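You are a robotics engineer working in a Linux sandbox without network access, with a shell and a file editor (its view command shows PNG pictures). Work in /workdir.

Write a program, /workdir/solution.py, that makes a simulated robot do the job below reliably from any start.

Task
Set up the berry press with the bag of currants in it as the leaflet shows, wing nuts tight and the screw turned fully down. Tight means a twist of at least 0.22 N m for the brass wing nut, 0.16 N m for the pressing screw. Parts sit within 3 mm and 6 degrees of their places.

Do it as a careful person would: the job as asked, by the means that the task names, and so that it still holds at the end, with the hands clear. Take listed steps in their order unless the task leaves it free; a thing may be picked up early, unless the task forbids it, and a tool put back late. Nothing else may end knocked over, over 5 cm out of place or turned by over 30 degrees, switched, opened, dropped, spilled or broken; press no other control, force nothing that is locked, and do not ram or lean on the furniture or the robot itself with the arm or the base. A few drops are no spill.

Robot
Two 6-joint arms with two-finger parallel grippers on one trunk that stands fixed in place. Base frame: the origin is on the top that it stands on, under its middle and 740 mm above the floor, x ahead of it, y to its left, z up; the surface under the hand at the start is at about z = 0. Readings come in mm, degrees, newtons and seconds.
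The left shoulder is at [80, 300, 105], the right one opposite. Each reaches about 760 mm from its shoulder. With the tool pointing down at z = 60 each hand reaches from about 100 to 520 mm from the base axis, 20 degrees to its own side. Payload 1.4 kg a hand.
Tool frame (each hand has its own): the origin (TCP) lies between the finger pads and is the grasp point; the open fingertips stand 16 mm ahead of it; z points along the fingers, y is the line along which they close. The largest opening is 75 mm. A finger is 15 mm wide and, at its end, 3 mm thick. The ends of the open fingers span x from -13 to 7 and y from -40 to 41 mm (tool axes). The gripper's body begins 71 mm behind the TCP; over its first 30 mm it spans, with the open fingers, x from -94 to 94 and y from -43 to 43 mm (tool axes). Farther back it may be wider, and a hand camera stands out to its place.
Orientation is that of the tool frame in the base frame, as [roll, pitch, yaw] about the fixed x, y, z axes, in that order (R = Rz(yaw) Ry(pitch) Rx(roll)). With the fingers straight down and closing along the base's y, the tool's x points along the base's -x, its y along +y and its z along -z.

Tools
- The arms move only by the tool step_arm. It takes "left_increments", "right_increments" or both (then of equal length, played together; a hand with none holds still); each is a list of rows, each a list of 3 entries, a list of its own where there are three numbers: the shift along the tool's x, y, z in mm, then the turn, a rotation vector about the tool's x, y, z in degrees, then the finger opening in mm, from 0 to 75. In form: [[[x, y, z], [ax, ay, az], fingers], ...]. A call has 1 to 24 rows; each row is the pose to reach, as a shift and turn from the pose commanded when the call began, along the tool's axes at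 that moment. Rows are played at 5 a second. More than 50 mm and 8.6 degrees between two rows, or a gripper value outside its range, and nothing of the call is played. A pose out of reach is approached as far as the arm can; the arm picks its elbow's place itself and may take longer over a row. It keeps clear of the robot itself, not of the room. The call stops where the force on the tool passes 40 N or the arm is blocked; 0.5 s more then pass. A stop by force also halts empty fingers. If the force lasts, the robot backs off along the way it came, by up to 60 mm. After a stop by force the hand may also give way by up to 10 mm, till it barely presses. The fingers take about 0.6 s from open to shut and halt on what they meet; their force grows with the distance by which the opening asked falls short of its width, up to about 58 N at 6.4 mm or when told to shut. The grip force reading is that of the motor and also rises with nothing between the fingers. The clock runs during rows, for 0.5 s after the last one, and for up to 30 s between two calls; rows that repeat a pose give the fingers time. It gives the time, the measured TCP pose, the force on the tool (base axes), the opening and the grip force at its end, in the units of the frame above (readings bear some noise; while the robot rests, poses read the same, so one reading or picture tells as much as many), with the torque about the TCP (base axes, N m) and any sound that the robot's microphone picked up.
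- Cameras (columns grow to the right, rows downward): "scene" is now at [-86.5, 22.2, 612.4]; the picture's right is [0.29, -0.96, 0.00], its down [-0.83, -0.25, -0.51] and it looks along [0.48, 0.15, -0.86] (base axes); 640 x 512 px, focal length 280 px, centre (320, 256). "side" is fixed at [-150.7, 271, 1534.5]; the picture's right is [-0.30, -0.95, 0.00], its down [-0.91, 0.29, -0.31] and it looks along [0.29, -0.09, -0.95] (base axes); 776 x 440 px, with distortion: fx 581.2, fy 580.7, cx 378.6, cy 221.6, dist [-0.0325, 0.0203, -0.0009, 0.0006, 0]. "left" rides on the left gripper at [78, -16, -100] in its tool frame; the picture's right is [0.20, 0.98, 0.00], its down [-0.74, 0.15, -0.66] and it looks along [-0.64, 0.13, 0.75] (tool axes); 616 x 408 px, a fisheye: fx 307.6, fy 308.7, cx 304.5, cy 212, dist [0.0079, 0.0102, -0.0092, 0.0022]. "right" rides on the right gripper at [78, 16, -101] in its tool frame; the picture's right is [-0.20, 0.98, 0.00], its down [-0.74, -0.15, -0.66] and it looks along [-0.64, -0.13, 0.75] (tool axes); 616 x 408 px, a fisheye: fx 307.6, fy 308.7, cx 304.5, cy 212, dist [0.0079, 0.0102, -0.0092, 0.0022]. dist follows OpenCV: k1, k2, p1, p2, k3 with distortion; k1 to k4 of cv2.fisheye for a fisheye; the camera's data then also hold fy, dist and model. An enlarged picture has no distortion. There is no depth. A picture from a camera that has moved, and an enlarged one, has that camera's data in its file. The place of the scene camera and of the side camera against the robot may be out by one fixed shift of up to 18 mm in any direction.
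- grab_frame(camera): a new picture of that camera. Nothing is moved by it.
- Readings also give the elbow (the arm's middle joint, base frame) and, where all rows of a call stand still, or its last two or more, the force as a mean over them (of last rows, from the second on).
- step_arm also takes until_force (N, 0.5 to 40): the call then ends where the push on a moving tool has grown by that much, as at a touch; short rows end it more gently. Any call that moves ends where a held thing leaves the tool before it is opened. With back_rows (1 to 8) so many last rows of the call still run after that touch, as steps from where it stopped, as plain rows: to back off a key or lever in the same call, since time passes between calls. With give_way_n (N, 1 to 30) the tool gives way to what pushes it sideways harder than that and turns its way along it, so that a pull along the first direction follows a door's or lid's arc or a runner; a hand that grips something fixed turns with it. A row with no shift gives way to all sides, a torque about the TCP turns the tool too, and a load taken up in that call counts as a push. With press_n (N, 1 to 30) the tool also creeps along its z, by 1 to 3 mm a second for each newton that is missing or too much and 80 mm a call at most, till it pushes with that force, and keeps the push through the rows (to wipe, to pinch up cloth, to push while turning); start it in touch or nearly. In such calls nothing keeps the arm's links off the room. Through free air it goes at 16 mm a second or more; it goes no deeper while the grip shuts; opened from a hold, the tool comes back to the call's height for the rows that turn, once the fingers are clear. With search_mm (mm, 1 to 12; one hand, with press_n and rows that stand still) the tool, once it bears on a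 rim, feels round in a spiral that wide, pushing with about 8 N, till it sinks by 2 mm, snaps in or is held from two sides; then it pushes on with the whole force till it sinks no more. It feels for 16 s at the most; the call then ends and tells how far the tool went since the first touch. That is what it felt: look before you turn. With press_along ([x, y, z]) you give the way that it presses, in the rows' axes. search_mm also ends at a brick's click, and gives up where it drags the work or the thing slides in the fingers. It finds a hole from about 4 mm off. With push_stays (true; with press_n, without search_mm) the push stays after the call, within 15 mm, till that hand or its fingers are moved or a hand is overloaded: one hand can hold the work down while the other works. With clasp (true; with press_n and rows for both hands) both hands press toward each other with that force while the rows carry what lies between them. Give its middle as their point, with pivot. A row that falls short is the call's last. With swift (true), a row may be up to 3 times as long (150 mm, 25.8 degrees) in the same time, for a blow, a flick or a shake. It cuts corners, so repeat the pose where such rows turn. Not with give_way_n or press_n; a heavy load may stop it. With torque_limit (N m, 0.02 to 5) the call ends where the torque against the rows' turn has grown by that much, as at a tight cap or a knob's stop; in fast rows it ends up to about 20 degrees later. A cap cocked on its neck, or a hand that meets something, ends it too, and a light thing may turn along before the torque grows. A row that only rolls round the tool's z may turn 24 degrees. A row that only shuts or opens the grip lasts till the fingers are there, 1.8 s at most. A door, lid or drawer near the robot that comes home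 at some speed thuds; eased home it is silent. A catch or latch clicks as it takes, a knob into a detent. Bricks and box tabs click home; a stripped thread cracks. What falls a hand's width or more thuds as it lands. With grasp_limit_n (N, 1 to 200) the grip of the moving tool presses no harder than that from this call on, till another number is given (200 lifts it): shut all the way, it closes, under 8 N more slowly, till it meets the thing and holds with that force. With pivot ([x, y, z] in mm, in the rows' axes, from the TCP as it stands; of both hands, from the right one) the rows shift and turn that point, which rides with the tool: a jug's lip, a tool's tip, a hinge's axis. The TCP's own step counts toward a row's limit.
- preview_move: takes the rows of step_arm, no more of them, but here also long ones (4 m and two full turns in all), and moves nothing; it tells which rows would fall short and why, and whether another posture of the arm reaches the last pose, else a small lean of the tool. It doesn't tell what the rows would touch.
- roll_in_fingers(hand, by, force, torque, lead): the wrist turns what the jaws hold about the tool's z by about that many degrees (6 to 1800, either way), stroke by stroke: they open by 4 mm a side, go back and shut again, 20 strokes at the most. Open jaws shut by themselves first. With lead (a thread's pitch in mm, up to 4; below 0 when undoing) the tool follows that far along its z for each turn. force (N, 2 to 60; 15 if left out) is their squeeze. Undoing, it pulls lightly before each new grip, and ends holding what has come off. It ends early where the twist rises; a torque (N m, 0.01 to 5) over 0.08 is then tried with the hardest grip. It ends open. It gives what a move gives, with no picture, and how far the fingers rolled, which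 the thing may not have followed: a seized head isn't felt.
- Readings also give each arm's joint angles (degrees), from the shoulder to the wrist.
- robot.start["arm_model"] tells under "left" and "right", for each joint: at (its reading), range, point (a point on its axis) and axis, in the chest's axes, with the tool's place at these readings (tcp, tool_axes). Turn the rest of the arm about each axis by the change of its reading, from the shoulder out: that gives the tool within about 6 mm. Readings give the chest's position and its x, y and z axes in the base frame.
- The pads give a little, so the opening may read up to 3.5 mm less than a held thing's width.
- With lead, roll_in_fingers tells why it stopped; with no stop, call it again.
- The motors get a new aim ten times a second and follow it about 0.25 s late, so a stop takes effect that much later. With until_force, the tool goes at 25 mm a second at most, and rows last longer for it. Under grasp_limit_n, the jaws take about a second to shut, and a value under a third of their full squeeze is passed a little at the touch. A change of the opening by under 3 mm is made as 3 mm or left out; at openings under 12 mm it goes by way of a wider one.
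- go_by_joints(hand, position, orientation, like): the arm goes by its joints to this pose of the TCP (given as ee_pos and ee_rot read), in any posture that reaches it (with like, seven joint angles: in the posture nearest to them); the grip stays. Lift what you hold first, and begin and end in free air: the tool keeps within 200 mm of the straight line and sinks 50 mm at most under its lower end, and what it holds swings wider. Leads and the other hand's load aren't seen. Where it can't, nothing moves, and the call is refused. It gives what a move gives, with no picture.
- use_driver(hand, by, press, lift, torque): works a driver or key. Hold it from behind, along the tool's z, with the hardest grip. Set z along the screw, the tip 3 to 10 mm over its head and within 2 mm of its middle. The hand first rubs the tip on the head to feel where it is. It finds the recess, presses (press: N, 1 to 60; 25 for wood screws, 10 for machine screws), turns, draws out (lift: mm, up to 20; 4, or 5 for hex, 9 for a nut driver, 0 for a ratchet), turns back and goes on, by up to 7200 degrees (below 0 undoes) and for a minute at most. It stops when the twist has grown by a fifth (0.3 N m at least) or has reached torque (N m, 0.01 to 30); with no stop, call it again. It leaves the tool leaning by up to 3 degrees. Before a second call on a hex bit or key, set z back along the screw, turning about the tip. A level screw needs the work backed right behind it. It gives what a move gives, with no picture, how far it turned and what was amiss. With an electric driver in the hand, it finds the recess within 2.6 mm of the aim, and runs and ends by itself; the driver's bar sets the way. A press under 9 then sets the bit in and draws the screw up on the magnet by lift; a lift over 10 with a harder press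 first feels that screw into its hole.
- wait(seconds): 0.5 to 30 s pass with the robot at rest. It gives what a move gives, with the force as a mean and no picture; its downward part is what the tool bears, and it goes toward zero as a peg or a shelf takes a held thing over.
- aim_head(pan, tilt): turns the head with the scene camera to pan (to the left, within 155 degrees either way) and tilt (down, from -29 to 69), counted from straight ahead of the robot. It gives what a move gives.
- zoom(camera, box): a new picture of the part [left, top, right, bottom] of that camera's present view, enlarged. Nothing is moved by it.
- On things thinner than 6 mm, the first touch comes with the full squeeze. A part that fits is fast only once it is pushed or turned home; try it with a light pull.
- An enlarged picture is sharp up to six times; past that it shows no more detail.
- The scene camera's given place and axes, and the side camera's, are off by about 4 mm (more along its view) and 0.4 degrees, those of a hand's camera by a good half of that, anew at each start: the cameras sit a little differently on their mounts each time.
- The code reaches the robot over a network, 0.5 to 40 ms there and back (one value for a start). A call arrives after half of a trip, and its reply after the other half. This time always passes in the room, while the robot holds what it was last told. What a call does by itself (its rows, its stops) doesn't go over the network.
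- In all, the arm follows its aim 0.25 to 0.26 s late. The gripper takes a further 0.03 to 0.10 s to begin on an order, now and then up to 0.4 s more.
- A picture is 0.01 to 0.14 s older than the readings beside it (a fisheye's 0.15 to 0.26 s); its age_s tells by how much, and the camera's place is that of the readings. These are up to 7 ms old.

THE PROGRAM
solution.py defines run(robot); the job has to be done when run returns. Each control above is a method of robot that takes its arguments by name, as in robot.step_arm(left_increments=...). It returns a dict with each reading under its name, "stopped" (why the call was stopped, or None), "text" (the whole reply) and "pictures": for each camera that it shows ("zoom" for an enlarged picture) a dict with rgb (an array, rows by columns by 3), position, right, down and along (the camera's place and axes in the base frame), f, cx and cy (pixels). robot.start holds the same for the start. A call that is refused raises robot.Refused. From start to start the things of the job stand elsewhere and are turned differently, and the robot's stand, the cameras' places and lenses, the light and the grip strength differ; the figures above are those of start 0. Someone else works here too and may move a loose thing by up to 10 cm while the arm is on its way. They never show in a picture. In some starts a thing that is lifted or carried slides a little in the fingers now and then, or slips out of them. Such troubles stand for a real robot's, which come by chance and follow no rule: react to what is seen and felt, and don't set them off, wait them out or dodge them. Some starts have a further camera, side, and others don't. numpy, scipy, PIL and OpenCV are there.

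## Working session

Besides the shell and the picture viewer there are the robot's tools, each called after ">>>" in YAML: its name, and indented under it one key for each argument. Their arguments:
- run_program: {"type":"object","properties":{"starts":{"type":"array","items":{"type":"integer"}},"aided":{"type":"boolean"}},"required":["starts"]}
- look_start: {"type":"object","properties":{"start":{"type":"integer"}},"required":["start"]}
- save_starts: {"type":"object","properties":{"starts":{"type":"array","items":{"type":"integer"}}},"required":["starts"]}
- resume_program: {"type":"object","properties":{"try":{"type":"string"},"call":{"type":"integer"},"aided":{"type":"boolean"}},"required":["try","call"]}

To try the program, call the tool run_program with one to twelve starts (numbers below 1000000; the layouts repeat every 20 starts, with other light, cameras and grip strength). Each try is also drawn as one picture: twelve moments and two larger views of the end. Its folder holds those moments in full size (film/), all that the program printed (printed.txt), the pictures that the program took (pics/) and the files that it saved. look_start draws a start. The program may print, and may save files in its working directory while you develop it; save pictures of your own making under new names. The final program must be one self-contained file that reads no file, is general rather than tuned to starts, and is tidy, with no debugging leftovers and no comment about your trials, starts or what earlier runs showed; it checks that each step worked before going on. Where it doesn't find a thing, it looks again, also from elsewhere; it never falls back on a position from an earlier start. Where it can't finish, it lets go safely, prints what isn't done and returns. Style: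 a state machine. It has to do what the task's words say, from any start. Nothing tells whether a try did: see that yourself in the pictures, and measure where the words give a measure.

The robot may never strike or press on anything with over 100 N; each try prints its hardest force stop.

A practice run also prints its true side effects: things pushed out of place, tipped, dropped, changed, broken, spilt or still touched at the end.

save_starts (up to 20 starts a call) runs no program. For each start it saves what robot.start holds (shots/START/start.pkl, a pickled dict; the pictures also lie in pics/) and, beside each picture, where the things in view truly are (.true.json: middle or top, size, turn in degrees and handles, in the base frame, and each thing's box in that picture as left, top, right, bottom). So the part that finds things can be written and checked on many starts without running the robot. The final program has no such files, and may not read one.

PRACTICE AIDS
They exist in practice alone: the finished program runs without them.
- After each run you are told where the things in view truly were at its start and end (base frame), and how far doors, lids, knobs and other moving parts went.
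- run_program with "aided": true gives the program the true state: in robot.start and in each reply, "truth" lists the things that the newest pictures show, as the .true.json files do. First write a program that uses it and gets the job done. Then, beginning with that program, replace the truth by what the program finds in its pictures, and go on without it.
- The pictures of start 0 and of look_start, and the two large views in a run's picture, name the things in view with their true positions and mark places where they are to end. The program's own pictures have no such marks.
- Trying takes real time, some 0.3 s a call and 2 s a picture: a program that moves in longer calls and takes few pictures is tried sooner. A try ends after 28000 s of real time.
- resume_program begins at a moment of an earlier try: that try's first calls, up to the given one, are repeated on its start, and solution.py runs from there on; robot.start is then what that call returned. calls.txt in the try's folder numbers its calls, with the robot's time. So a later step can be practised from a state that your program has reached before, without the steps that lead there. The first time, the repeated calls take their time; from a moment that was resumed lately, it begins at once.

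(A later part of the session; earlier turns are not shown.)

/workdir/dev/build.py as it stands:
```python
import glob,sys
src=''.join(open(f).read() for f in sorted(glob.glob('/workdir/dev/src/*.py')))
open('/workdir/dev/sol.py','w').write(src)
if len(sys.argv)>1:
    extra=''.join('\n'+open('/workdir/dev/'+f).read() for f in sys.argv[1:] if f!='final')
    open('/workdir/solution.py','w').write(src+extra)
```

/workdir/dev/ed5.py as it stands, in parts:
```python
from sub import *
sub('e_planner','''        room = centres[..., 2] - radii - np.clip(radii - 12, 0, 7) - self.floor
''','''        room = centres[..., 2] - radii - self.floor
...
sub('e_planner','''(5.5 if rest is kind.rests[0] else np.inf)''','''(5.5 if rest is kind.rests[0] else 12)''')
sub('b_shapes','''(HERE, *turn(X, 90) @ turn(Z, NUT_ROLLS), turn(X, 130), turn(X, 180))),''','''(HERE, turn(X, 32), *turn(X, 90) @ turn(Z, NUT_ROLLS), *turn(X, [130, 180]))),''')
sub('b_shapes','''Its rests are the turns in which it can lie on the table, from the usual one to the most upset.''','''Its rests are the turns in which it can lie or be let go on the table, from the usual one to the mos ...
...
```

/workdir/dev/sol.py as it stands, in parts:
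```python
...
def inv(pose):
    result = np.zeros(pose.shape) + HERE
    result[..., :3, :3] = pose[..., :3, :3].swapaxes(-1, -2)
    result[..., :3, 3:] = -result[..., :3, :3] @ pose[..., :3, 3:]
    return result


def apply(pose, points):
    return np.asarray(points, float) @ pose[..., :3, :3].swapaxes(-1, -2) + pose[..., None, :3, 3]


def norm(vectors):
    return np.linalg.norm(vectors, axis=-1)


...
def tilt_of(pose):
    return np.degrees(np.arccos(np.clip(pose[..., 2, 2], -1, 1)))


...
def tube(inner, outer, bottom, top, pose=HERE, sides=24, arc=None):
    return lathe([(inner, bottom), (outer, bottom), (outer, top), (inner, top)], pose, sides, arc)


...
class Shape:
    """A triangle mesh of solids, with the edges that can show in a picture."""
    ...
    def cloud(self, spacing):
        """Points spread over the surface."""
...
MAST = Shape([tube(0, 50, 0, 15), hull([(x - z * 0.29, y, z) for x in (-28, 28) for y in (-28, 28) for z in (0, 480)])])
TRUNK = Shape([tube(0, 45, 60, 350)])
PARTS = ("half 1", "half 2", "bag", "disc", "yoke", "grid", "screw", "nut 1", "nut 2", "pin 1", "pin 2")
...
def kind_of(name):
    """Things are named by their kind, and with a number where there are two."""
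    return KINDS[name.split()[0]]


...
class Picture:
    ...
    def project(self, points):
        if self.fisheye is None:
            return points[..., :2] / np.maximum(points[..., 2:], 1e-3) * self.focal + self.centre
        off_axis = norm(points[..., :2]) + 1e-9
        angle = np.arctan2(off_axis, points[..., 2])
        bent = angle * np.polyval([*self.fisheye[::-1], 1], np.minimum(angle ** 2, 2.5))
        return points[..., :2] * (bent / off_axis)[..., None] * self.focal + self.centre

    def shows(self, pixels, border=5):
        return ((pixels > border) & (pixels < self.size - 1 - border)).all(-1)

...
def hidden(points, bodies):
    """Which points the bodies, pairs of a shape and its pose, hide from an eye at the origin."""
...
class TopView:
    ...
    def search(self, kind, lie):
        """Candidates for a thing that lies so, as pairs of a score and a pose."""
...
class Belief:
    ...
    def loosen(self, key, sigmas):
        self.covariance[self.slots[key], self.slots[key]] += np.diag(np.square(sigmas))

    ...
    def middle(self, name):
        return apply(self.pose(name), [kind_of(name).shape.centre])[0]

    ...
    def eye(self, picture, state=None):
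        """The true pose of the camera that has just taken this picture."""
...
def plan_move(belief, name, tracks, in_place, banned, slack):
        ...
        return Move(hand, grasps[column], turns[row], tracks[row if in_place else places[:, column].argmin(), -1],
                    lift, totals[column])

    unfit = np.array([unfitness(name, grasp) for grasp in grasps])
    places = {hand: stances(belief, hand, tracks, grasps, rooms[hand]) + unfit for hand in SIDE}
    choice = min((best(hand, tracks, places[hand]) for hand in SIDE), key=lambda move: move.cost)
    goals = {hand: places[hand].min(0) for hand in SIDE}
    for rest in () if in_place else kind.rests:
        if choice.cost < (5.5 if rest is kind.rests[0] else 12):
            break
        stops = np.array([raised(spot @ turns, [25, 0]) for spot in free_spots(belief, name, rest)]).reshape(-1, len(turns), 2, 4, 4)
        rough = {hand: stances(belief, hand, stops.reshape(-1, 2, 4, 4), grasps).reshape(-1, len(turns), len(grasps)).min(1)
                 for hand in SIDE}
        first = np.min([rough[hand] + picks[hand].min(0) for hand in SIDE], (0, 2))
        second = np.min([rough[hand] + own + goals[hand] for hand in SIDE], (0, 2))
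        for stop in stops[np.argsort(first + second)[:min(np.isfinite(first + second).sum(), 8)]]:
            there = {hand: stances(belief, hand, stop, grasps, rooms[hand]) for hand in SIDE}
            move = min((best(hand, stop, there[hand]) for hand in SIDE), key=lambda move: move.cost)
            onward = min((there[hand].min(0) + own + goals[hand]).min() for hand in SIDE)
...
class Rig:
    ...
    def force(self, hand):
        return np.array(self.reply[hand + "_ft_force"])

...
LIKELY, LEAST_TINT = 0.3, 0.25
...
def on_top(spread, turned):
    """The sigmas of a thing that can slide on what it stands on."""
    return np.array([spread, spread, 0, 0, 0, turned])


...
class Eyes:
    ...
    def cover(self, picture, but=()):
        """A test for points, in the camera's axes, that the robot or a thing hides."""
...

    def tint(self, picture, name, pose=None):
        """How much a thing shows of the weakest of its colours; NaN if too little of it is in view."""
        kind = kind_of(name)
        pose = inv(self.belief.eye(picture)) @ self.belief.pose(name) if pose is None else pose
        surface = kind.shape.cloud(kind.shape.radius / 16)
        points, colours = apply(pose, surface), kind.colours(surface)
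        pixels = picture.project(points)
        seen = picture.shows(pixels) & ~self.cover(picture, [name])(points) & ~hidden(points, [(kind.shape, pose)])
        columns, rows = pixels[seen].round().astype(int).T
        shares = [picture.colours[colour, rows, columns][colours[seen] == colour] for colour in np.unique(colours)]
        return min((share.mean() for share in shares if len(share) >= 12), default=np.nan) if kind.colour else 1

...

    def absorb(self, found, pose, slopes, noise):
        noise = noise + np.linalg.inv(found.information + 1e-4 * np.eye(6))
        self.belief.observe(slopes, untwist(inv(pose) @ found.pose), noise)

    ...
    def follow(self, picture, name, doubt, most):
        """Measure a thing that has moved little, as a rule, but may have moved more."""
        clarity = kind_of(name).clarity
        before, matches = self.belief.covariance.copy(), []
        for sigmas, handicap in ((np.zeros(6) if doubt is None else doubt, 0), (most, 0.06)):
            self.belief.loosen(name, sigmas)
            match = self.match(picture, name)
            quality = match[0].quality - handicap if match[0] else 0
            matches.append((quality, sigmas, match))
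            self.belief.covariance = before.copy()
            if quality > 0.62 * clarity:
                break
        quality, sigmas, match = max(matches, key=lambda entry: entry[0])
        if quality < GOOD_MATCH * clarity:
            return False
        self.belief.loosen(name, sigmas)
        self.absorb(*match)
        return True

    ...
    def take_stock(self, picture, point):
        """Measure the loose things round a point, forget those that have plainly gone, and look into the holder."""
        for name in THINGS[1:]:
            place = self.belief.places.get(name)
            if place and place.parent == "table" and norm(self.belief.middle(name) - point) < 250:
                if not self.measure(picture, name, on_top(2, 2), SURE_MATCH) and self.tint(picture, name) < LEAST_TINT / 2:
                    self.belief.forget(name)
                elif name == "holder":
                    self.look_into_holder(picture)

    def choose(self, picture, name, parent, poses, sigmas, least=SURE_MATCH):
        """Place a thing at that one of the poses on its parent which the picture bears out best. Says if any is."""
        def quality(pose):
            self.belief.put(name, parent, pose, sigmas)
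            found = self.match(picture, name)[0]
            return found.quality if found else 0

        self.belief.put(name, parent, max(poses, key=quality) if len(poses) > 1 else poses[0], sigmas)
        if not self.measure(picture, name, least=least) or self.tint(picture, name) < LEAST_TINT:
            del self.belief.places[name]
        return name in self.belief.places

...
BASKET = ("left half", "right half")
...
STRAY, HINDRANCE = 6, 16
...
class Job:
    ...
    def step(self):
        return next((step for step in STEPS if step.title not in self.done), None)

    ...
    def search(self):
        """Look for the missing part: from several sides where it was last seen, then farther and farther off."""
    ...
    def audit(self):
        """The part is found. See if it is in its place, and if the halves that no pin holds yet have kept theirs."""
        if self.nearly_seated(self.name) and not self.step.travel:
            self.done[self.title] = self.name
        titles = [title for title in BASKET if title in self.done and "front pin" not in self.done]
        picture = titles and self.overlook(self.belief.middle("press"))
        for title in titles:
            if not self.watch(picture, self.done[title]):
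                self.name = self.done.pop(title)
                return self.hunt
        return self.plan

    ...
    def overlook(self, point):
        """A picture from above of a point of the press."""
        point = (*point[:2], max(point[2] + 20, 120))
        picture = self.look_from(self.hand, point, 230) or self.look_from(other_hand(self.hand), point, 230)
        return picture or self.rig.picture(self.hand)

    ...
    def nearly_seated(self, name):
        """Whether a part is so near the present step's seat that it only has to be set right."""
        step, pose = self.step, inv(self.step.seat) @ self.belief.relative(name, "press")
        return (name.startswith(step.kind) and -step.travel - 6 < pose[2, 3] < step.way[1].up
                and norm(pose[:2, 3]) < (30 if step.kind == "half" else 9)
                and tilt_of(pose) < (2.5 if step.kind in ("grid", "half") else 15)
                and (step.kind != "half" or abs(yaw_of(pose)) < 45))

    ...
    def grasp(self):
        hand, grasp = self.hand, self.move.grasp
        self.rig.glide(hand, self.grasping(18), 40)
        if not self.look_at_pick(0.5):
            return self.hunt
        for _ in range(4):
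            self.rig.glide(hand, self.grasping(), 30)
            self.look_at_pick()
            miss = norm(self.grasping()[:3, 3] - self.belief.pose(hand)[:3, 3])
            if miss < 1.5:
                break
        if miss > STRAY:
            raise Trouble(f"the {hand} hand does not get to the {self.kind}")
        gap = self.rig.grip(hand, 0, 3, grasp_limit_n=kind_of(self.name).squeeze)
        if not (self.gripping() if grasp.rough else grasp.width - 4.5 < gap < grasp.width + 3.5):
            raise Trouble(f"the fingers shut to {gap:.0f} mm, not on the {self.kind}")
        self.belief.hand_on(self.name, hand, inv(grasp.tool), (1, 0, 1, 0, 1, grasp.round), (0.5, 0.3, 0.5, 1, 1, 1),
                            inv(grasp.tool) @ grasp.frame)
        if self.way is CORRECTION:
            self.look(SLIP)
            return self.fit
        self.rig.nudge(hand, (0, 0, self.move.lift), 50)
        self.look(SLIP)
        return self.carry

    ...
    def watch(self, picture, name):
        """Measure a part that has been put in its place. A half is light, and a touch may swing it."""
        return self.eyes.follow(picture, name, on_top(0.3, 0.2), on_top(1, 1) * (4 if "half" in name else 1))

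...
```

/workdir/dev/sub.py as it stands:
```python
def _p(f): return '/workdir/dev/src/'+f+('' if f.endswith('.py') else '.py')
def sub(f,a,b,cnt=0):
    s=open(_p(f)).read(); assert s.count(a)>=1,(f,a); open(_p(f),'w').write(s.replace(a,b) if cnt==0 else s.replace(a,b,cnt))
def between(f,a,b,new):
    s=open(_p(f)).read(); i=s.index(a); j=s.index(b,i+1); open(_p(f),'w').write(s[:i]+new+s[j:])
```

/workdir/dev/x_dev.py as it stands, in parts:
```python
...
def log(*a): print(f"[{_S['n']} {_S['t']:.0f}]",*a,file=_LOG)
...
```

```bash
cd /workdir/dev; cp -r src src_bak7; grep -h "see [lr] " ../runs/036_start*/log.txt | awk '$7=="OK" || $8=="OK"{for(i=1;i<=NF;i++) if($i ~ /^v[0-9]/){v=substr($i,2); n[$5]++; if(v<0.15) l[$5]++}} END{for(k in n) print k,n[k],l[k]+0}'; grep -h "see [lr] " ../runs/036_start*/log.txt | awk '$6=="OK"{for(i=1;i<=NF;i++) if($i ~ /^v[0-9]/){v=substr($i,2); n[$5]++; if(v<0.15) l[$5]++}} END{for(k in n) print k,n[k],l[k]+0}'
cat > ed6.py <<'E'
from sub import *
between('g_eyes','    def tint(self','    def absorb','''    def tints(self, picture, name, pose=None):
        """How much a thing shows of each of its colours, the most telling first; NaN if too little of it is in view."""
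        kind = kind_of(name)
        pose = inv(self.belief.eye(picture)) @ self.belief.pose(name) if pose is None else pose
        surface = kind.shape.cloud(kind.shape.radius / 16)
        points, colours = apply(pose, surface), kind.colours(surface)
        pixels = picture.project(points)
        seen = picture.shows(pixels) & ~self.cover(picture, [name])(points) & ~hidden(points, [(kind.shape, pose)])
        columns, rows = pixels[seen].round().astype(int).T
        shares = [picture.colours[colour, rows, columns][colours[seen] == colour] for colour in np.unique(colours)]
        return [share.mean() for share in shares if len(share) >= 12] or [np.nan] if kind.colour else [1]

    def credit(self, picture, name, found):
        """How well a fit bears a thing out: by its edges, by how much of it is in view, and by its colours."""
        tints = self.tints(picture, name, found.pose) if found else [0]
        if tints[0] > LEAST_TINT:
            return found.quality / kind_of(name).clarity - 0.6 * max(0.6 - found.in_view, 0) - 0.06 * (tints[-1] < LEAST_TINT)
        return 0

''')
sub('g_eyes','self.tint(picture, name) < LEAST_TINT / 2','self.tints(picture, name)[0] < LEAST_TINT / 2')
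sub('g_eyes','self.tint(picture, name) < LEAST_TINT:','self.tints(picture, name)[0] < LEAST_TINT:')
sub('g_eyes','''        for sigmas, handicap in ((np.zeros(6) if doubt is None else doubt, 0), (most, 0.06)):
            self.belief.loosen(name, sigmas)
            match = self.match(picture, name)
            quality = match[0].quality - handicap if match[0] else 0
''','''        for sigmas, handicap, in_view in ((np.zeros(6) if doubt is None else doubt, 0, 0), (most, 0.06, 0.15)):
            self.belief.loosen(name, sigmas)
            match = self.match(picture, name)
            quality = match[0].quality - handicap if match[0] and match[0].in_view > in_view else 0
''')
sub('e_planner','''        if choice.cost < (5.5 if rest is kind.rests[0] else 12):
            break
''','''        if choice.cost < (5.5 if rest is kind.rests[0] else 12 if tilt_of(rest) < tilt_of(belief.pose(name)) - 15 else np.inf):
            break
''')
sub('b_shapes','TRUNK = Shape([tube(0, 45, 60, 350)])','TRUNK = Shape([tube(0, 46, 0, 350)])')
sub('i_job','''            if miss < 1.5:
                break
''','''            if miss < 1.5 or norm(self.rig.force(hand)) > HINDRANCE:
                break
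''')
sub('i_job','''        """Measure a part that has been put in its place. A half is light, and a touch may swing it."""
        return self.eyes.follow(picture, name, on_top(0.3, 0.2), on_top(1, 1) * (4 if "half" in name else 1))''',
'''        """Measure a part that has been put in its place. The basket is light, and a touch may swing it."""
        return self.eyes.follow(picture, name, on_top(0.3, 0.2), on_top(1, 1) * (4 if name.startswith(("half", "pin")) else 1))''')
sub('i_job','''        """The part is found. See if it is in its place, and if the halves that no pin holds yet have kept theirs."""
        if self.nearly_seated(self.name) and not self.step.travel:
            self.done[self.title] = self.name
        titles = [title for title in BASKET if title in self.done and "front pin" not in self.done]
        picture = titles and self.overlook(self.belief.middle("press"))
        for title in titles:
            if not self.watch(picture, self.done[title]):
                self.name = self.done.pop(title)
''','''        """The part is found. See if it is in its place, and if the basket has kept its own."""
        if self.nearly_seated(self.name) and not self.step.travel:
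            self.done[self.title] = self.name
        titles = [title for title, name in self.done.items() if name.startswith(("half", "pin"))]
        picture = titles and self.overlook(self.belief.middle("press"))
        for title in titles:
            if not self.watch(picture, self.done[title]) and "front pin" not in self.done:
                self.name = self.done.pop(title)
''')
E
python3 ed6.py; sed -i 's/Eyes.tint\b/Eyes.tints/g; s/log(.      tint.,n,f.{t:.2f}.)/log("      tint",n,*(f"{x:.2f}" for x in t))/' x_dev.py; grep -n "tint" x_dev.py | cut -c1-160; grep -n "\.tint(" *.py src/* | cut -c1-120; python3 build.py x_dev.py; cat t52.py
```

```text
49:_sift0,_disc0,_tint0=Eyes.sift,Eyes.discover,Eyes.tints
61:def _tint(s,p,n,pose=None):
62:    t=_tint0(s,p,n,pose)
63:    if pose is None or not _sys._getframe(2).f_code.co_name=='sift': log("      tint",n,*(f"{x:.2f}" for x in t))
65:Eyes.sift,Eyes.discover,Eyes.tints=_sift,_discover,_tint
ed1.py:33:        if found is None or self.tint(picture, name, found.pose) < LEAST_TINT:
ed2.py:2:sub('g_eyes','''        if found is None or self.tint(picture, name, found.pose) < LEAST_TINT:
ed2.py:5:''','''        if found and self.tint(picture, name, found.pose) > LEAST_TINT:
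ed6.py:22:sub('g_eyes','self.tint(picture, name) < LEAST_TINT / 2','self.tints(picture, name)[0] < LEAST_TINT / 2')
ed6.py:23:sub('g_eyes','self.tint(picture, name) < LEAST_TINT:','self.tints(picture, name)[0] < LEAST_TINT:')
sol.py:1658:        if found and self.tint(picture, name, found.pose) > LEAST_TINT:
sol.py:1801:                if not self.measure(picture, name, on_top(2, 2), SURE_MATCH) and self.tint(picture, name) < 
sol.py:1814:        if not self.measure(picture, name, least=least) or self.tint(picture, name) < LEAST_TINT:
t52.py:14:        m=e.match(p,name)[0] or Match(inv(b.eye(p))@b.pose(name),0,0,0); print(run[1:3],run[-2:],n,p.camera[0]
from offl import *
from offl import _U
import sys
# replay discover, and list the adopted guess with its share and tints
for f in sorted(glob.glob('/workdir/runs/03[6-8]*/kp/d*.pkl')):
    run=f.split('/')[-3]; n=int(os.path.basename(f)[1:5])
    b,gap,p,name,pt=_U(open(f,'rb')).load()
    if name.split()[0] not in sys.argv[1:]: continue
    old=[l for l in open(f'/workdir/runs/{run}/log.txt') if l.startswith(f'[{n} ') and 'discover' in l]
    if not old or 'FOUND' not in old[0]: continue
    r=FakeRig(b); r.gap=gap; e=Eyes(r); ok=e.discover(name,p,pt)
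    o=old[0].split('FOUND')[1].split()
    if ok:
        m=e.match(p,name)[0] or Match(inv(b.eye(p))@b.pose(name),0,0,0); print(run[1:3],run[-2:],n,p.camera[0],name,'old',*o[:3],'new',b.middle(name).round(),f'q{m.quality:.2f} v{m.in_view:.2f} t{e.tint(p,name):.2f} c{e.credit(p,name,m):.2f}')
    else: print(run[1:3],run[-2:],n,p.camera[0],name,'old',*o[:3],'NO')
```

```bash
cd /workdir/dev; export OMP_NUM_THREADS=1; python3 - <<'E'
import re,glob,collections
d=collections.defaultdict(list)
for f in glob.glob('/workdir/runs/03[689]_start*/log.txt'):
    for l in open(f):
        m=re.search(r'see [lr] (\w+).* OK q\S+ v(\S+) .*\| on (left|right)',l)
        if m: d[m[1]].append(float(m[2]))
import numpy as np
for k,v in d.items(): print(k,len(v),np.percentile(v,[0,1,5,50]).round(2))
E
sed -i 's/e.tint(p,name):.2f/e.tints(p,name)[0]:.2f/; s/03\[6-8\]/03[6-9]/' t52.py; (python3 t5.py all 18 1 > t5a.txt &  python3 t52.py pin; wait); cat t5a.txt | cut -c1-400
```

```text
grid 29 [0.51 0.52 0.58 0.78]
half 158 [0.45 0.48 0.59 0.75]
pin 135 [0.16 0.23 0.33 0.56]
bag 33 [0.18 0.19 0.21 0.75]
disc 26 [0.41 0.41 0.42 0.81]
yoke 32 [0.4  0.4  0.41 0.64]
nut 47 [0.63 0.63 0.64 0.78]
screw 21 [0.46 0.46 0.47 0.85]
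38 50 231 r pin 1 old 474.6 -130.1 3.5 new [ 475. -130.    3.] q0.84 v0.99 t0.53 c0.84
38 51 375 s pin 2 old 447.5 -361.7 6.1 new [ 254. -362.   37.] q0.88 v0.70 t0.56 c0.82
38 51 403 r pin 2 old 482.3 -270.2 6.1 NO
38 51 411 s pin 2 old 472.9 -383.3 6.1 NO
38 51 421 r pin 2 old 471.6 -396.8 6.1 NO
38 51 430 r pin 2 old 471.5 -398.5 6.1 NO
38 51 439 r pin 2 old 476.5 -270.7 6.9 NO
38 51 447 s pin 2 old 472.7 -380.5 6.1 NO
38 51 457 r pin 2 old 462.5 -281.2 18.8 NO
38 51 465 s pin 2 old 473.0 -369.4 6.1 NO
38 51 497 r pin 2 old 483.1 -302.4 6.1 NO
38 51 505 s pin 2 old 479.6 -400.4 6.1 NO
38 51 514 r pin 2 old 478.4 -396.8 6.1 NO
38 51 523 r pin 2 old 488.4 -300.1 0.9 new [ 486. -302.    3.] q0.85 v0.29 t0.60 c0.67
38 51 531 s pin 2 old 483.9 -304.1 6.1 NO
38 51 557 r pin 2 old 489.1 -306.0 14.0 NO
38 51 565 s pin 2 old 322.2 -103.0 127.0 NO
38 51 575 r pin 2 old 499.3 -312.2 6.1 NO
38 51 584 r pin 2 old 498.9 -304.9 6.1 NO
38 51 593 r pin 2 old 486.8 -305.9 19.6 NO
38 51 601 s pin 2 old 325.1 -108.8 143.0 NO
38 51 611 r pin 2 old 543.7 -259.5 8.9 NO
38 51 619 r pin 2 old 549.6 -146.9 6.2 new [ 550. -147.    6.] q0.31 v0.19 t0.00 c0.00
38 51 631 l pin 2 old 479.1 -433.7 6.1 new [ 474. -421.   18.] q0.88 v0.41 t0.39 c0.77
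38 52 240 s pin 1 old 204.8 -428.8 6.1 new [ 205. -429.    6.] q0.69 v1.00 t0.65 c0.69
38 52 408 s pin 1 old 204.0 -433.3 3.9 new [ 204. -433.    4.] q0.77 v1.00 t0.65 c0.77
38 53 266 r pin 1 old 314.0 -183.7 17.9 NO
38 53 275 s pin 1 old 286.9 -380.5 6.1 new [ 287. -380.    6.] q0.69 v0.88 t0.63 c0.69
38 55 207 r pin 1 old 317.4 -304.5 3.3 new [ 317. -305.    3.] q0.84 v0.97 t0.67 c0.84
38 55 274 s pin 1 old 199.1 -157.8 6.1 new [ 199. -158.    6.] q0.76 v1.00 t0.41 c0.76
39 56 236 r pin 1 old 306.0 -140.1 46.1 new [ 306. -140.   46.] q0.74 v0.94 t0.58 c0.74
39 56 297 r pin 1 old 278.5 -123.0 -0.5 new [ 279. -123.   -1.] q0.73 v0.89 t0.54 c0.73
39 57 192 s pin 2 old 276.4 15.2 6.1 new [276.  15.   6.] q0.80 v1.00 t0.51 c0.80
39 58 222 l pin 1 old 629.2 420.1 33.6 new [629. 420.  34.] q0.54 v0.35 t0.79 c0.38
39 58 325 s pin 1 old 627.9 427.0 17.5 new [628. 427.  18.] q0.65 v0.47 t0.94 c0.57
39 58 457 s pin 1 old 705.9 460.7 6.6 new [706. 461.   7.] q0.92 v0.21 t1.00 c0.69
39 58 466 l pin 1 old 652.0 312.6 47.9 new [652. 313.  48.] q0.00 v0.00 t0.75 c-0.36
39 58 505 s pin 1 old 670.1 443.7 6.1 new [670. 444.   6.] q0.87 v0.26 t1.00 c0.00
39 58 547 r pin 1 old 276.6 152.6 75.7 new [277. 153.  76.] q0.84 v0.50 t0.97 c0.78
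39 58 564 s pin 1 old 712.1 463.4 6.1 new [712. 463.   6.] q0.96 v0.22 t0.98 c0.73
39 58 605 s pin 1 old 706.1 454.2 16.6 new [706. 454.  17.] q0.95 v0.21 t1.00 c0.00
39 58 658 s pin 1 old 708.5 462.0 6.1 new [709. 462.   6.] q0.93 v0.28 t0.99 c0.74
39 58 692 s pin 1 old 721.2 458.4 17.8 new [721. 458.  18.] q0.00 v0.00 tnan c0.00
39 58 734 r pin 1 old 277.2 156.6 82.4 new [277. 157.  82.] q0.65 v0.41 t0.57 c0.54
39 58 750 s pin 1 old 696.2 455.4 16.0 new [696. 455.  16.] q0.95 v0.24 t1.00 c0.00
39 58 791 s pin 1 old 714.6 458.9 6.1 new [715. 459.   6.] q0.96 v0.24 t0.98 c0.00
39 58 843 s pin 1 old 695.5 455.0 16.0 new [695. 455.  16.] q0.94 v0.25 t1.00 c0.74
39 58 852 l pin 1 old 650.1 312.4 48.0 new [650. 312.  48.] q0.84 v0.30 t0.79 c0.66
39 58 892 s pin 1 old 715.9 459.4 6.1 new [716. 459.   6.] q0.96 v0.20 t1.00 c0.00
39 58 979 s pin 1 old 716.7 457.3 17.8 new [717. 457.  18.] q0.94 v0.24 tnan c0.00
39 58 1034 l pin 1 old 628.7 313.0 33.2 new [629. 313.  33.] q0.00 v0.00 t0.98 c-0.36
39 59 146 r pin 1 old 266.0 -284.3 6.7 new [ 266. -284.    7.] q0.74 v0.99 t0.62 c0.74
39 61 233 s pin 1 old 290.3 -195.1 166.1 new [ 290. -195.  166.] q0.73 v0.56 t0.00 c0.00
39 61 242 r pin 1 old 565.5 -176.2 43.4 new [ 566. -176.   43.] q0.00 v0.00 t0.50 c-0.36
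39 61 250 r pin 1 old 572.4 -238.2 33.9 new [ 572. -238.   34.] q0.00 v0.00 t0.74 c-0.36
39 61 262 l pin 1 old 394.4 -351.4 30.7 new [ 394. -351.   31.] q0.56 v1.01 t0.43 c0.56
39 61 273 s pin 1 old 397.3 -349.9 16.1 new [ 397. -350.   16.] q0.61 v0.99 t0.53 c0.61
18 gr:l8w28z7(3.5) ha:l24(4.4) ha:l24(1.3) pi:l32(1.4) pi:l48(3.4) ba:l24(0.9) di:l16(0.7) yo:r48(4.2) nu:l24(3.3)/l120 nu:r40(2.7)/l128 sc:l32w12z77(7.7)>l16w13z43(3.2)/l0 14
1 gr:l16w57z7(2.3) ha:l24(1.3) ha:r24(1.9) pi:r24(1.4) pi:r32(1.7) ba:r24(1.1) di:r16(0.8) yo:r24(2.7) nu:l24(2.3)/l120 nu:l48(3.3)/r120 sc:r0w13z43(8.8)>l40w13z43(5.2)/r0 17
```

```bash
cd /workdir/dev; ./cf; python3 build.py x_dev.py; cat > ck.py <<'E'
# summary of troubles from logs
import sys,glob,re
for f in sorted(glob.glob(f'/workdir/runs/{sys.argv[1]}_start*/log.txt')):
    L=open(f).read().split('\n'); print(f.split('/')[-2], *[re.sub(r'\s+',' ',l)[:110] for l in L if 'Trouble' in l or 'Traceback' in l or re.search('== (hunt|shove|set_aside)',l)],sep='\n   ')
E
```

```text
(no output)
```

>>> run_program:
  starts: [70,71,72,73,74,78]

```text
start 70: the program ran to its end; ended at 1057 s after 752 calls; force stops 0; side effects: none; picture: runs/040_start70/film.png
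truly, at the start (base frame, mm): wooden drain grid middle [342.0, 195.0, 8.0], turned 96.0 degrees; stave basket half middle [165.0, 72.0, 45.0], turned -33.0 degrees; stave basket half middle [260.0, 353.0, 45.0], turned 38.0 degrees; brass-headed pin middle [244.0, -353.0, 47.0], turned -107.0 degrees; brass-headed pin middle [228.0, -407.0, 47.0], turned -107.0 degrees; tied bag of currants middle [522.0, 116.0, 37.0], turned 1.0 degrees; green pressing disc middle [158.0, -104.0, 14.0], turned 32.0 degrees; green yoke middle [487.0, -424.0, 9.0], turned 73.0 degrees; brass wing nut middle [323.0, -516.0, 11.0], turned -129.0 degrees; brass wing nut middle [259.0, -274.0, 11.0], turned -137.0 degrees; pressing screw middle [300.0, -399.0, 49.0], turned -107.0 degrees; pin holder middle [273.0, -391.0, 20.0], turned -107.0 degrees; must basin middle [690.0, 430.0, 43.0], turned -90.0 degrees; berry press leaflet middle [691.0, -11.0, 133.0], turned -88.0 degrees
truly, at the end (base frame, mm): wooden drain grid middle [350.0, -51.0, 38.0], turned 90.0 degrees; stave basket half middle [350.0, -23.0, 81.0], turned -90.0 degrees; stave basket half middle [350.0, -76.0, 81.0], turned 89.0 degrees; brass-headed pin middle [422.0, -50.0, 94.0], turned -45.0 degrees; brass-headed pin middle [278.0, -49.0, 94.0], turned -12.0 degrees; tied bag of currants middle [349.0, -51.0, 83.0], turned -21.0 degrees; green pressing disc middle [351.0, -50.0, 112.0], turned 52.0 degrees; green yoke middle [350.0, -49.0, 153.0], turned 90.0 degrees; brass wing nut middle [350.0, -150.0, 169.0], turned -159.0 degrees; brass wing nut middle [350.0, 50.0, 169.0], turned -140.0 degrees; pressing screw middle [350.0, -49.0, 170.0], turned 45.0 degrees
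The press is set up.
done 11 {} {'disc': 1} sim 1057 wall 1213 calls 752 rss 512

start 71: the program ran to its end; ended at 1213 s after 805 calls; force stops 0; side effects: none; picture: runs/040_start71/film.png
truly, at the start (base frame, mm): wooden drain grid middle [507.0, 290.0, 8.0], turned -93.0 degrees; stave basket half middle [140.0, 121.0, 45.0], turned -76.0 degrees; stave basket half middle [263.0, 377.0, 45.0], turned 37.0 degrees; brass-headed pin middle [245.0, -342.0, 47.0], turned -97.0 degrees; brass-headed pin middle [239.0, -398.0, 47.0], turned -97.0 degrees; tied bag of currants middle [441.0, 137.0, 37.0], turned -139.0 degrees; green pressing disc middle [297.0, -232.0, 14.0], turned -120.0 degrees; green yoke middle [459.0, -333.0, 9.0], turned -97.0 degrees; brass wing nut middle [139.0, -426.0, 11.0], turned -7.0 degrees; brass wing nut middle [289.0, -468.0, 11.0], turned -131.0 degrees; pressing screw middle [115.0, -90.0, 10.0], turned -92.0 degrees; pin holder middle [280.0, -375.0, 20.0], turned -97.0 degrees; must basin middle [640.0, 480.0, 43.0], turned -90.0 degrees; berry press leaflet middle [637.0, -40.0, 133.0], turned -86.0 degrees
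truly, at the end (base frame, mm): wooden drain grid middle [300.0, 1.0, 38.0], turned -90.0 degrees; stave basket half middle [301.0, 27.0, 81.0], turned -90.0 degrees; stave basket half middle [300.0, -25.0, 81.0], turned 90.0 degrees; brass-headed pin middle [228.0, 1.0, 94.0], turned -32.0 degrees; brass-headed pin middle [373.0, 1.0, 94.0], turned -31.0 degrees; tied bag of currants middle [300.0, 0.0, 83.0], turned -166.0 degrees; green pressing disc middle [300.0, 0.0, 112.0], turned -90.0 degrees; green yoke middle [300.0, 1.0, 153.0], turned -90.0 degrees; brass wing nut middle [300.0, -100.0, 169.0], turned 34.0 degrees; brass wing nut middle [300.0, 100.0, 169.0], turned -126.0 degrees; pressing screw middle [300.0, 1.0, 170.0], turned 90.0 degrees
right half: the left arm was stopped: stopped in row 12 (left hand): the held thing left the tool; the commanded pose is now the measured one
The press is set up.
done 11 {'right half': 1} {'right half': 1, 'left half': 1} sim 1213 wall 1449 calls 805 rss 493

start 72: the program ran to its end; ended at 1140 s after 791 calls; force stops 0; side effects: none; picture: runs/040_start72/film.png
truly, at the start (base frame, mm): wooden drain grid middle [452.0, 409.0, 8.0], turned 139.0 degrees; stave basket half middle [118.0, 131.0, 45.0], turned 147.0 degrees; stave basket half middle [226.0, 373.0, 45.0], turned -108.0 degrees; brass-headed pin middle [220.0, -332.0, 47.0], turned -89.0 degrees; brass-headed pin middle [221.0, -388.0, 47.0], turned -89.0 degrees; tied bag of currants middle [510.0, 253.0, 37.0], turned -54.0 degrees; green pressing disc middle [158.0, -132.0, 14.0], turned 51.0 degrees; green yoke middle [464.0, -265.0, 9.0], turned -77.0 degrees; brass wing nut middle [498.0, 128.0, 11.0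], turned -34.0 degrees; brass wing nut middle [470.0, -82.0, 11.0], turned -47.0 degrees; pressing screw middle [446.0, -389.0, 10.0], turned -34.0 degrees; pin holder middle [259.0, -359.0, 20.0], turned -89.0 degrees; berry press leaflet middle [717.0, 83.0, 133.0], turned -90.0 degrees; must basin middle [690.0, 530.0, 43.0], turned -90.0 degrees
truly, at the end (base frame, mm): wooden drain grid middle [349.0, 50.0, 38.0], turned 91.0 degrees; stave basket half middle [350.0, 25.0, 81.0], turned 89.0 degrees; stave basket half middle [350.0, 77.0, 81.0], turned -90.0 degrees; brass-headed pin middle [423.0, 50.0, 94.0], turned -30.0 degrees; brass-headed pin middle [278.0, 51.0, 94.0], turned 2.0 degrees; tied bag of currants middle [350.0, 49.0, 83.0], turned -104.0 degrees; green pressing disc middle [351.0, 50.0, 112.0], turned 79.0 degrees; green yoke middle [350.0, 50.0, 153.0], turned -90.0 degrees; brass wing nut middle [350.0, 150.0, 169.0], turned -35.0 degrees; brass wing nut middle [350.0, -50.0, 169.0], turned -55.0 degrees; pressing screw middle [350.0, 50.0, 170.0], turned 114.0 degrees
The press is set up.
done 11 {} {'right half': 1, 'yoke': 1} sim 1140 wall 1341 calls 791 rss 454

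start 73: the program ran to its end; ended at 1247 s after 846 calls; force stops 0; side effects: none; picture: runs/040_start73/film.png
truly, at the start (base frame, mm): wooden drain grid middle [295.0, 347.0, 8.0], turned 167.0 degrees; stave basket half middle [314.0, 146.0, 45.0], turned -1.0 degrees; stave basket half middle [153.0, 85.0, 45.0], turned -5.0 degrees; brass-headed pin middle [158.0, -398.0, 47.0], turned -56.0 degrees; brass-headed pin middle [190.0, -445.0, 47.0], turned -56.0 degrees; tied bag of currants middle [439.0, 149.0, 37.0], turned -64.0 degrees; green pressing disc middle [485.0, -26.0, 14.0], turned -152.0 degrees; green yoke middle [534.0, -357.0, 9.0], turned -76.0 degrees; brass wing nut middle [253.0, -187.0, 11.0], turned -157.0 degrees; brass wing nut middle [448.0, -268.0, 11.0], turned 117.0 degrees; pressing screw middle [401.0, -528.0, 10.0], turned -158.0 degrees; pin holder middle [205.0, -400.0, 20.0], turned -56.0 degrees; must basin middle [690.0, 430.0, 43.0], turned -90.0 degrees; berry press leaflet middle [701.0, -14.0, 133.0], turned -93.0 degrees
truly, at the end (base frame, mm): wooden drain grid middle [350.0, -51.0, 38.0], turned 90.0 degrees; stave basket half middle [349.0, -76.0, 81.0], turned 90.0 degrees; stave basket half middle [349.0, -24.0, 81.0], turned -90.0 degrees; brass-headed pin middle [421.0, -49.0, 94.0], turned 25.0 degrees; brass-headed pin middle [277.0, -50.0, 94.0], turned 46.0 degrees; tied bag of currants middle [349.0, -50.0, 83.0], turned -101.0 degrees; green pressing disc middle [349.0, -50.0, 112.0], turned -167.0 degrees; green yoke middle [351.0, -50.0, 153.0], turned 90.0 degrees; brass wing nut middle [350.0, -150.0, 169.0], turned -161.0 degrees; brass wing nut middle [350.0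, 50.0, 169.0], turned -157.0 degrees; pressing screw middle [351.0, -50.0, 170.0], turned 76.0 degrees
right half: the left arm was stopped: stopped in row 9 (left hand): the held thing left the tool; the commanded pose is now the measured one
The press is set up.
done 11 {'right half': 1} {'right half': 1, 'yoke': 1} sim 1247 wall 1509 calls 846 rss 500

start 74: the program ran to its end; ended at 1174 s after 809 calls; force stops 0; side effects: none; picture: runs/040_start74/film.png
truly, at the start (base frame, mm): wooden drain grid middle [481.0, 469.0, 8.0], turned -56.0 degrees; stave basket half middle [235.0, 239.0, 45.0], turned 117.0 degrees; stave basket half middle [238.0, 413.0, 45.0], turned -130.0 degrees; brass-headed pin middle [274.0, -309.0, 47.0], turned -89.0 degrees; brass-headed pin middle [274.0, -365.0, 47.0], turned -89.0 degrees; tied bag of currants middle [480.0, 263.0, 37.0], turned 31.0 degrees; green pressing disc middle [184.0, 77.0, 14.0], turned -171.0 degrees; green yoke middle [453.0, -334.0, 9.0], turned -108.0 degrees; brass wing nut middle [141.0, -144.0, 11.0], turned -168.0 degrees; brass wing nut middle [523.0, -53.0, 11.0], turned -64.0 degrees; pressing screw middle [150.0, -70.0, 10.0], turned 176.0 degrees; pin holder middle [312.0, -336.0, 20.0], turned -89.0 degrees; must basin middle [690.0, 530.0, 43.0], turned -90.0 degrees; berry press leaflet middle [692.0, -16.0, 133.0], turned -90.0 degrees
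truly, at the end (base frame, mm): wooden drain grid middle [351.0, 50.0, 38.0], turned -90.0 degrees; stave basket half middle [350.0, 24.0, 81.0], turned 90.0 degrees; stave basket half middle [350.0, 76.0, 81.0], turned -90.0 degrees; brass-headed pin middle [278.0, 50.0, 94.0], turned -45.0 degrees; brass-headed pin middle [423.0, 49.0, 94.0], turned -45.0 degrees; tied bag of currants middle [350.0, 50.0, 83.0], turned -14.0 degrees; green pressing disc middle [350.0, 50.0, 112.0], turned -156.0 degrees; green yoke middle [350.0, 50.0, 153.0], turned -90.0 degrees; brass wing nut middle [350.0, 150.0, 169.0], turned -128.0 degrees; brass wing nut middle [350.0, -50.0, 169.0], turned -53.0 degrees; pressing screw middle [350.0, 50.0, 170.0], turned 121.0 degrees
screw: the screw does not go into its place
The press is set up.
done 11 {'screw': 1} {'left half': 1, 'yoke': 1} sim 1174 wall 1368 calls 809 rss 481

start 78: the program ran to its end; ended at 1203 s after 853 calls; force stops 0; side effects: none; picture: runs/040_start78/film.png
truly, at the start (base frame, mm): wooden drain grid middle [437.0, 581.0, 8.0], turned -64.0 degrees; stave basket half middle [261.0, 304.0, 45.0], turned 157.0 degrees; stave basket half middle [244.0, 563.0, 45.0], turned -158.0 degrees; brass-headed pin middle [270.0, -199.0, 47.0], turned -74.0 degrees; brass-headed pin middle [286.0, -253.0, 47.0], turned -74.0 degrees; tied bag of currants middle [453.0, 422.0, 37.0], turned -72.0 degrees; green pressing disc middle [134.0, 120.0, 14.0], turned 145.0 degrees; green yoke middle [526.0, -183.0, 9.0], turned 17.0 degrees; brass wing nut middle [89.0, -49.0, 11.0], turned -72.0 degrees; brass wing nut middle [474.0, 275.0, 11.0], turned -149.0 degrees; pressing screw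 middle [498.0, -47.0, 10.0], turned 104.0 degrees; pin holder middle [315.0, -216.0, 20.0], turned -74.0 degrees; berry press leaflet middle [706.0, 221.0, 133.0], turned -87.0 degrees
truly, at the end (base frame, mm): wooden drain grid middle [349.0, 150.0, 38.0], turned -90.0 degrees; stave basket half middle [350.0, 125.0, 81.0], turned 90.0 degrees; stave basket half middle [350.0, 177.0, 81.0], turned -90.0 degrees; brass-headed pin middle [278.0, 150.0, 94.0], turned -29.0 degrees; brass-headed pin middle [422.0, 150.0, 94.0], turned -14.0 degrees; tied bag of currants middle [349.0, 150.0, 83.0], turned -121.0 degrees; green pressing disc middle [349.0, 150.0, 112.0], turned 159.0 degrees; green yoke middle [350.0, 149.0, 153.0], turned 90.0 degrees; brass wing nut middle [350.0, 250.0, 169.0], turned 67.0 degrees; brass wing nut middle [350.0, 50.0, 169.0], turned 82.0 degrees; pressing screw middle [350.0, 149.0, 170.0], turned 131.0 degrees
left half: the left arm was stopped: stopped in row 4 (left hand): the held thing left the tool; the commanded pose is now the measured one
left nut: the left arm was stopped: stopped in row 4 (left hand): the held thing left the tool; the commanded pose is now the measured one
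right nut: the fingers shut to 0 mm, not on the nut
The press is set up.
done 11 {'left half': 1, 'left nut': 1, 'right nut': 1} {'left half': 1, 'yoke': 1} sim 1203 wall 1434 calls 853 rss 481
```

```bash
cd /workdir/dev; for s in 70 73 78; do grep -A14 "== tighten_nut" ../runs/040_start$s/log.txt | grep -v "see\|^--" | sed 's/step_arm//; s/gap.*//' | cut -c1-150 | awk '/==/{print; next} {print}' | head -22; done | cut -c1-140 | head -60
```

```text
[484 666] == tighten_nut | left nut nut 1  wall 780
[485 667]   >  l 2r -0.0 0.2 0.0 | 0.7 0.0 1.3 g0  @ 348.2 60.4 178.6 F -1.9 -1.4 0.0 M 0.10 -0.09 0.15 
[486 668]   >  l 2r -0.0 0.2 0.0 | 0.7 0.0 1.3 g0  @ 348.3 60.6 178.5 F -3.6 -1.9 -0.1 M 0.23 -0.23 0.26 
[487 669]   >  l 2r -0.0 0.2 0.0 | 0.7 0.0 1.3 g0  @ 348.4 60.7 178.5 F -3.8 -1.7 -0.7 M 0.26 -0.29 0.39 
[488 670]   >  l 2r -0.0 0.2 0.0 | 0.7 0.0 1.3 g0  @ 348.5 60.8 178.5 F -4.8 -0.2 0.2 M 0.34 -0.35 0.42 
[489 671]   >  l 2r 0.1 -0.1 0.1 | -0.6 0.0 -2.0 g0  @ 348.1 60.4 178.6 F 0.6 1.1 1.1 M 0.03 0.02 -0.04 
[490 672]   >  l 1r 0.0 0.0 0.0 | 0.0 0.0 0.0 g54  @ 347.7 60.0 178.6 F 0.3 0.1 0.0 M 0.00 0.01 -0.05 
[491 673]   >  l 2r 1.0 -0.8 0.1 | -1.5 -0.2 -1.5 g54  @ 346.4 60.8 178.0 F 2.7 -1.8 1.9 M 0.00 0.03 -0.04 
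[491 673] == leave | left nut nut 1  wall 787
[492 674]   >  l 5r -15.8 -0.7 -27.8 | 0.0 0.0 0.0 g54  @ 347.3 60.4 209.6 F -3.1 2.7 -3.1 M 0.00 -0.03 -0.08 
[493 674] == plan | right nut nut 1  wall 789
[494 680]   >  l 24r 657.5 288.4 -353.1 | -80.8 -5.3 -117.9 g54  @ -57.9 751.0 187.7 F 1.9 -4.5 -3.7 M 0.09 0.01 0.06 
[495 682]   >  l 5r 17.7 174.5 -9.2 | -13.6 -1.3 -16.3 g54  @ -220.8 687.4 184.3 F 2.9 -4.3 -2.2 M -0.03 0.02 -0.02 
[649 945] == tighten_nut | right nut nut 2  wall 1061
[650 946]   >  r 2r -0.0 0.2 0.0 | 0.6 -0.0 1.4 g0  @ 347.8 -154.3 179.4 F 3.1 -0.3 3.6 M 0.06 0.09 0.22 
[651 947]   >  r 2r -0.0 0.2 0.0 | 0.6 -0.0 1.4 g0  @ 347.9 -154.4 179.4 F 1.7 -0.3 2.3 M 0.04 0.03 0.31 
[652 948]   >  r 2r -0.0 0.2 0.0 | 0.6 -0.0 1.4 g0  @ 347.7 -154.2 179.3 F 3.8 -0.2 3.0 M 0.12 0.09 0.33 
[653 949]   >  r 2r -0.0 0.2 0.0 | 0.6 -0.0 1.4 g0  @ 347.7 -154.2 179.3 F 3.3 0.4 2.8 M 0.11 0.07 0.38 
[654 950]   >  r 2r -0.0 0.2 0.0 | 0.6 -0.0 1.4 g0  @ 347.9 -154.4 179.2 F -1.1 -1.9 -0.1 M 0.13 -0.05 0.46 
[655 951]   >  r 2r 0.2 -0.6 0.1 | -0.6 0.3 -2.7 g0  @ 347.9 -154.7 179.3 F 0.8 0.3 0.9 M -0.18 -0.04 0.03 
[656 952]   >  r 1r 0.0 -0.0 -0.0 | 0.0 0.0 0.0 g54  @ 347.9 -154.6 179.3 F 0.5 0.5 0.1 M -0.01 0.01 0.01 
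[657 953]   >  r 3r -0.3 0.4 -0.3 | 5.7 0.2 12.6 g54  @ 346.6 -154.2 179.2 F -0.3 -1.3 -2.0 M 0.05 -0.01 0.02 
[577 842] == tighten_nut | left nut nut 1  wall 1006
[578 843]   >  l 2r -0.0 0.2 -0.0 | 0.8 0.1 1.3 g0  @ 343.8 58.2 184.6 F -0.2 -0.1 0.8 M -0.03 -0.04 0.00 
[579 844]   >  l 2r -0.0 0.2 -0.0 | 0.8 0.1 1.3 g0  @ 344.1 58.7 184.4 F -4.6 -0.9 -0.5 M 0.09 -0.18 0.28 
[580 845]   >  l 2r -0.0 0.2 -0.0 | 0.8 0.1 1.3 g0  @ 344.4 58.8 184.5 F -5.7 -0.1 0.1 M 0.15 -0.31 0.41 
[581 846]   >  l 2r -0.0 0.2 -0.0 | 0.8 0.1 1.3 g0  @ 344.5 58.9 184.6 F -5.3 -1.4 -0.2 M 0.14 -0.27 0.48 
[582 847]   >  l 2r 0.3 0.7 -0.3 | -1.6 -0.0 -3.1 g0  @ 344.5 59.1 184.7 F -1.0 -1.0 0.9 M 0.08 -0.01 -0.10 
[583 848]   >  l 1r 0.0 0.0 0.0 | 0.0 0.0 0.0 g54  @ 344.4 59.2 184.5 F 1.5 -0.8 1.3 M -0.03 0.02 -0.09 
[584 849]   >  l 4r -0.8 -3.0 2.0 | -11.1 -1.3 -16.7 g54  @ 343.3 56.9 182.8 F 2.1 -1.1 1.1 M 0.01 0.03 -0.04 
[584 849] == leave | left nut nut 1  wall 1014
[585 850]   >  l 5r -17.1 -2.6 -26.9 | 0.0 0.0 0.0 g54  @ 343.9 56.3 214.8 F -3.0 2.5 -3.0 M -0.03 -0.02 -0.01 
[586 850] == plan | right nut nut 1  wall 1016
[587 856]   >  l 24r 620.1 323.5 -392.1 | -83.9 -9.3 -113.2 g54  @ -54.9 751.1 193.9 F -0.1 0.4 1.9 M -0.06 -0.05 -0.05 
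[588 858]   >  l 5r 16.9 175.4 -9.1 | -13.9 -1.0 -15.8 g54  @ -218.1 686.6 185.3 F 3.3 -3.4 -1.0 M -0.01 0.02 -0.01 
[740 1131] == tighten_nut | right nut nut 2  wall 1322
[741 1132]   >  r 2r -0.0 0.1 0.0 | 0.7 -0.0 1.3 g0  @ 345.8 -147.5 187.8 F -0.8 -1.0 -0.2 M 0.08 -0.04 0.23 
[742 1132]   >  r 2r -0.0 0.1 0.0 | 0.7 -0.0 1.3 g0  @ 345.5 -146.9 187.8 F 2.6 -0.5 3.5 M 0.16 0.14 0.27 
[743 1133]   >  r 2r -0.0 0.1 0.0 | 0.7 -0.0 1.3 g0  @ 345.4 -146.9 187.9 F 2.5 -0.1 3.7 M 0.11 0.09 0.33 
[744 1134]   >  r 2r -0.0 0.1 0.0 | 0.7 -0.0 1.3 g0  @ 345.5 -146.5 188.0 F 4.3 -0.5 3.6 M 0.13 0.16 0.34 
[745 1135]   >  r 2r -0.0 0.1 0.0 | 0.7 -0.0 1.3 g0  @ 345.3 -146.4 188.1 F 3.7 -0.8 3.7 M 0.03 0.09 0.42 
[746 1136]   >  r 2r -0.0 0.1 0.0 | 0.7 -0.0 1.3 g0  @ 345.3 -146.2 188.0 F 0.3 -3.4 -0.4 M 0.23 0.03 0.44 
[747 1137]   >  r 2r -0.3 0.2 -0.1 | -0.9 0.1 -2.8 g0  @ 345.3 -146.1 188.0 F -0.5 -1.0 -0.2 M -0.13 -0.01 0.05 
[748 1138]   >  r 1r 0.0 -0.0 0.0 | 0.0 0.0 0.0 g54  @ 345.3 -146.2 188.0 F 0.6 -0.6 -0.1 M -0.02 0.00 0.00 
[551 754] == tighten_nut | left nut nut 2  wall 909
[552 755]   >  l 2r 0.0 0.2 -0.0 | 0.7 0.0 1.3 g0  @ 345.5 254.0 174.8 F -1.2 -0.8 0.7 M 0.10 -0.01 0.10 
[553 756]   >  l 2r 0.0 0.2 -0.0 | 0.7 0.0 1.3 g0  @ 345.5 254.1 174.8 F -0.7 -3.8 0.3 M 0.36 -0.12 0.27 
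[554 757]   >  l 2r 0.0 0.2 -0.0 | 0.7 0.0 1.3 g0  @ 345.6 254.0 174.8 F -2.5 -0.9 -0.3 M 0.09 -0.05 0.28 
[555 758]   >  l 2r 0.0 0.2 -0.0 | 0.7 0.0 1.3 g0  @ 345.5 254.1 174.8 F -2.5 -1.1 0.5 M 0.27 -0.16 0.38 
[556 759]   >  l 2r 0.0 0.2 -0.0 | 0.7 0.0 1.3 g0  @ 345.5 253.9 174.8 F 0.0 -2.0 0.3 M 0.00 0.07 0.48 
[557 760]   >  l 2r -0.1 -0.8 0.1 | -1.4 0.0 -3.7 g0  @ 345.4 253.5 174.9 F 0.0 0.7 -0.1 M -0.03 -0.01 -0.11 
[558 761]   >  l 1r -0.0 0.0 -0.0 | 0.0 0.0 0.0 g54  @ 345.5 253.4 174.8 F -1.3 0.7 -1.3 M 0.01 0.00 -0.04 
[559 762]   >  l 2r 0.4 -0.1 0.2 | -4.3 -0.0 -5.8 g54  @ 345.1 253.8 174.4 F 2.2 0.2 0.2 M -0.04 0.02 -0.04 
[559 762] == leave | left nut nut 2  wall 919
[560 763]   >  l 6r -15.3 0.0 -28.1 | 0.0 0.0 0.0 g54  @ 345.4 254.8 205.7 F -2.8 0.0 -3.5 M 0.03 -0.05 0.01 
[561 763] == plan | right nut nut 2  wall 921
[561 763] == approach | right nut nut 1 left lean 56 w43 cost 5.9 final True wall 923
[734 1074] == tighten_nut | right nut nut 1  wall 1239
[735 1075]   >  l 2r -0.0 0.2 -0.0 | 0.7 0.1 1.3 g0  @ 353.6 63.9 175.6 F -1.8 -0.1 0.5 M 0.05 -0.02 0.17 
[736 1076]   >  l 2r -0.0 0.2 -0.0 | 0.7 0.1 1.3 g0  @ 353.5 63.7 175.7 F -3.4 0.9 -0.2 M 0.01 0.01 0.32 
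```

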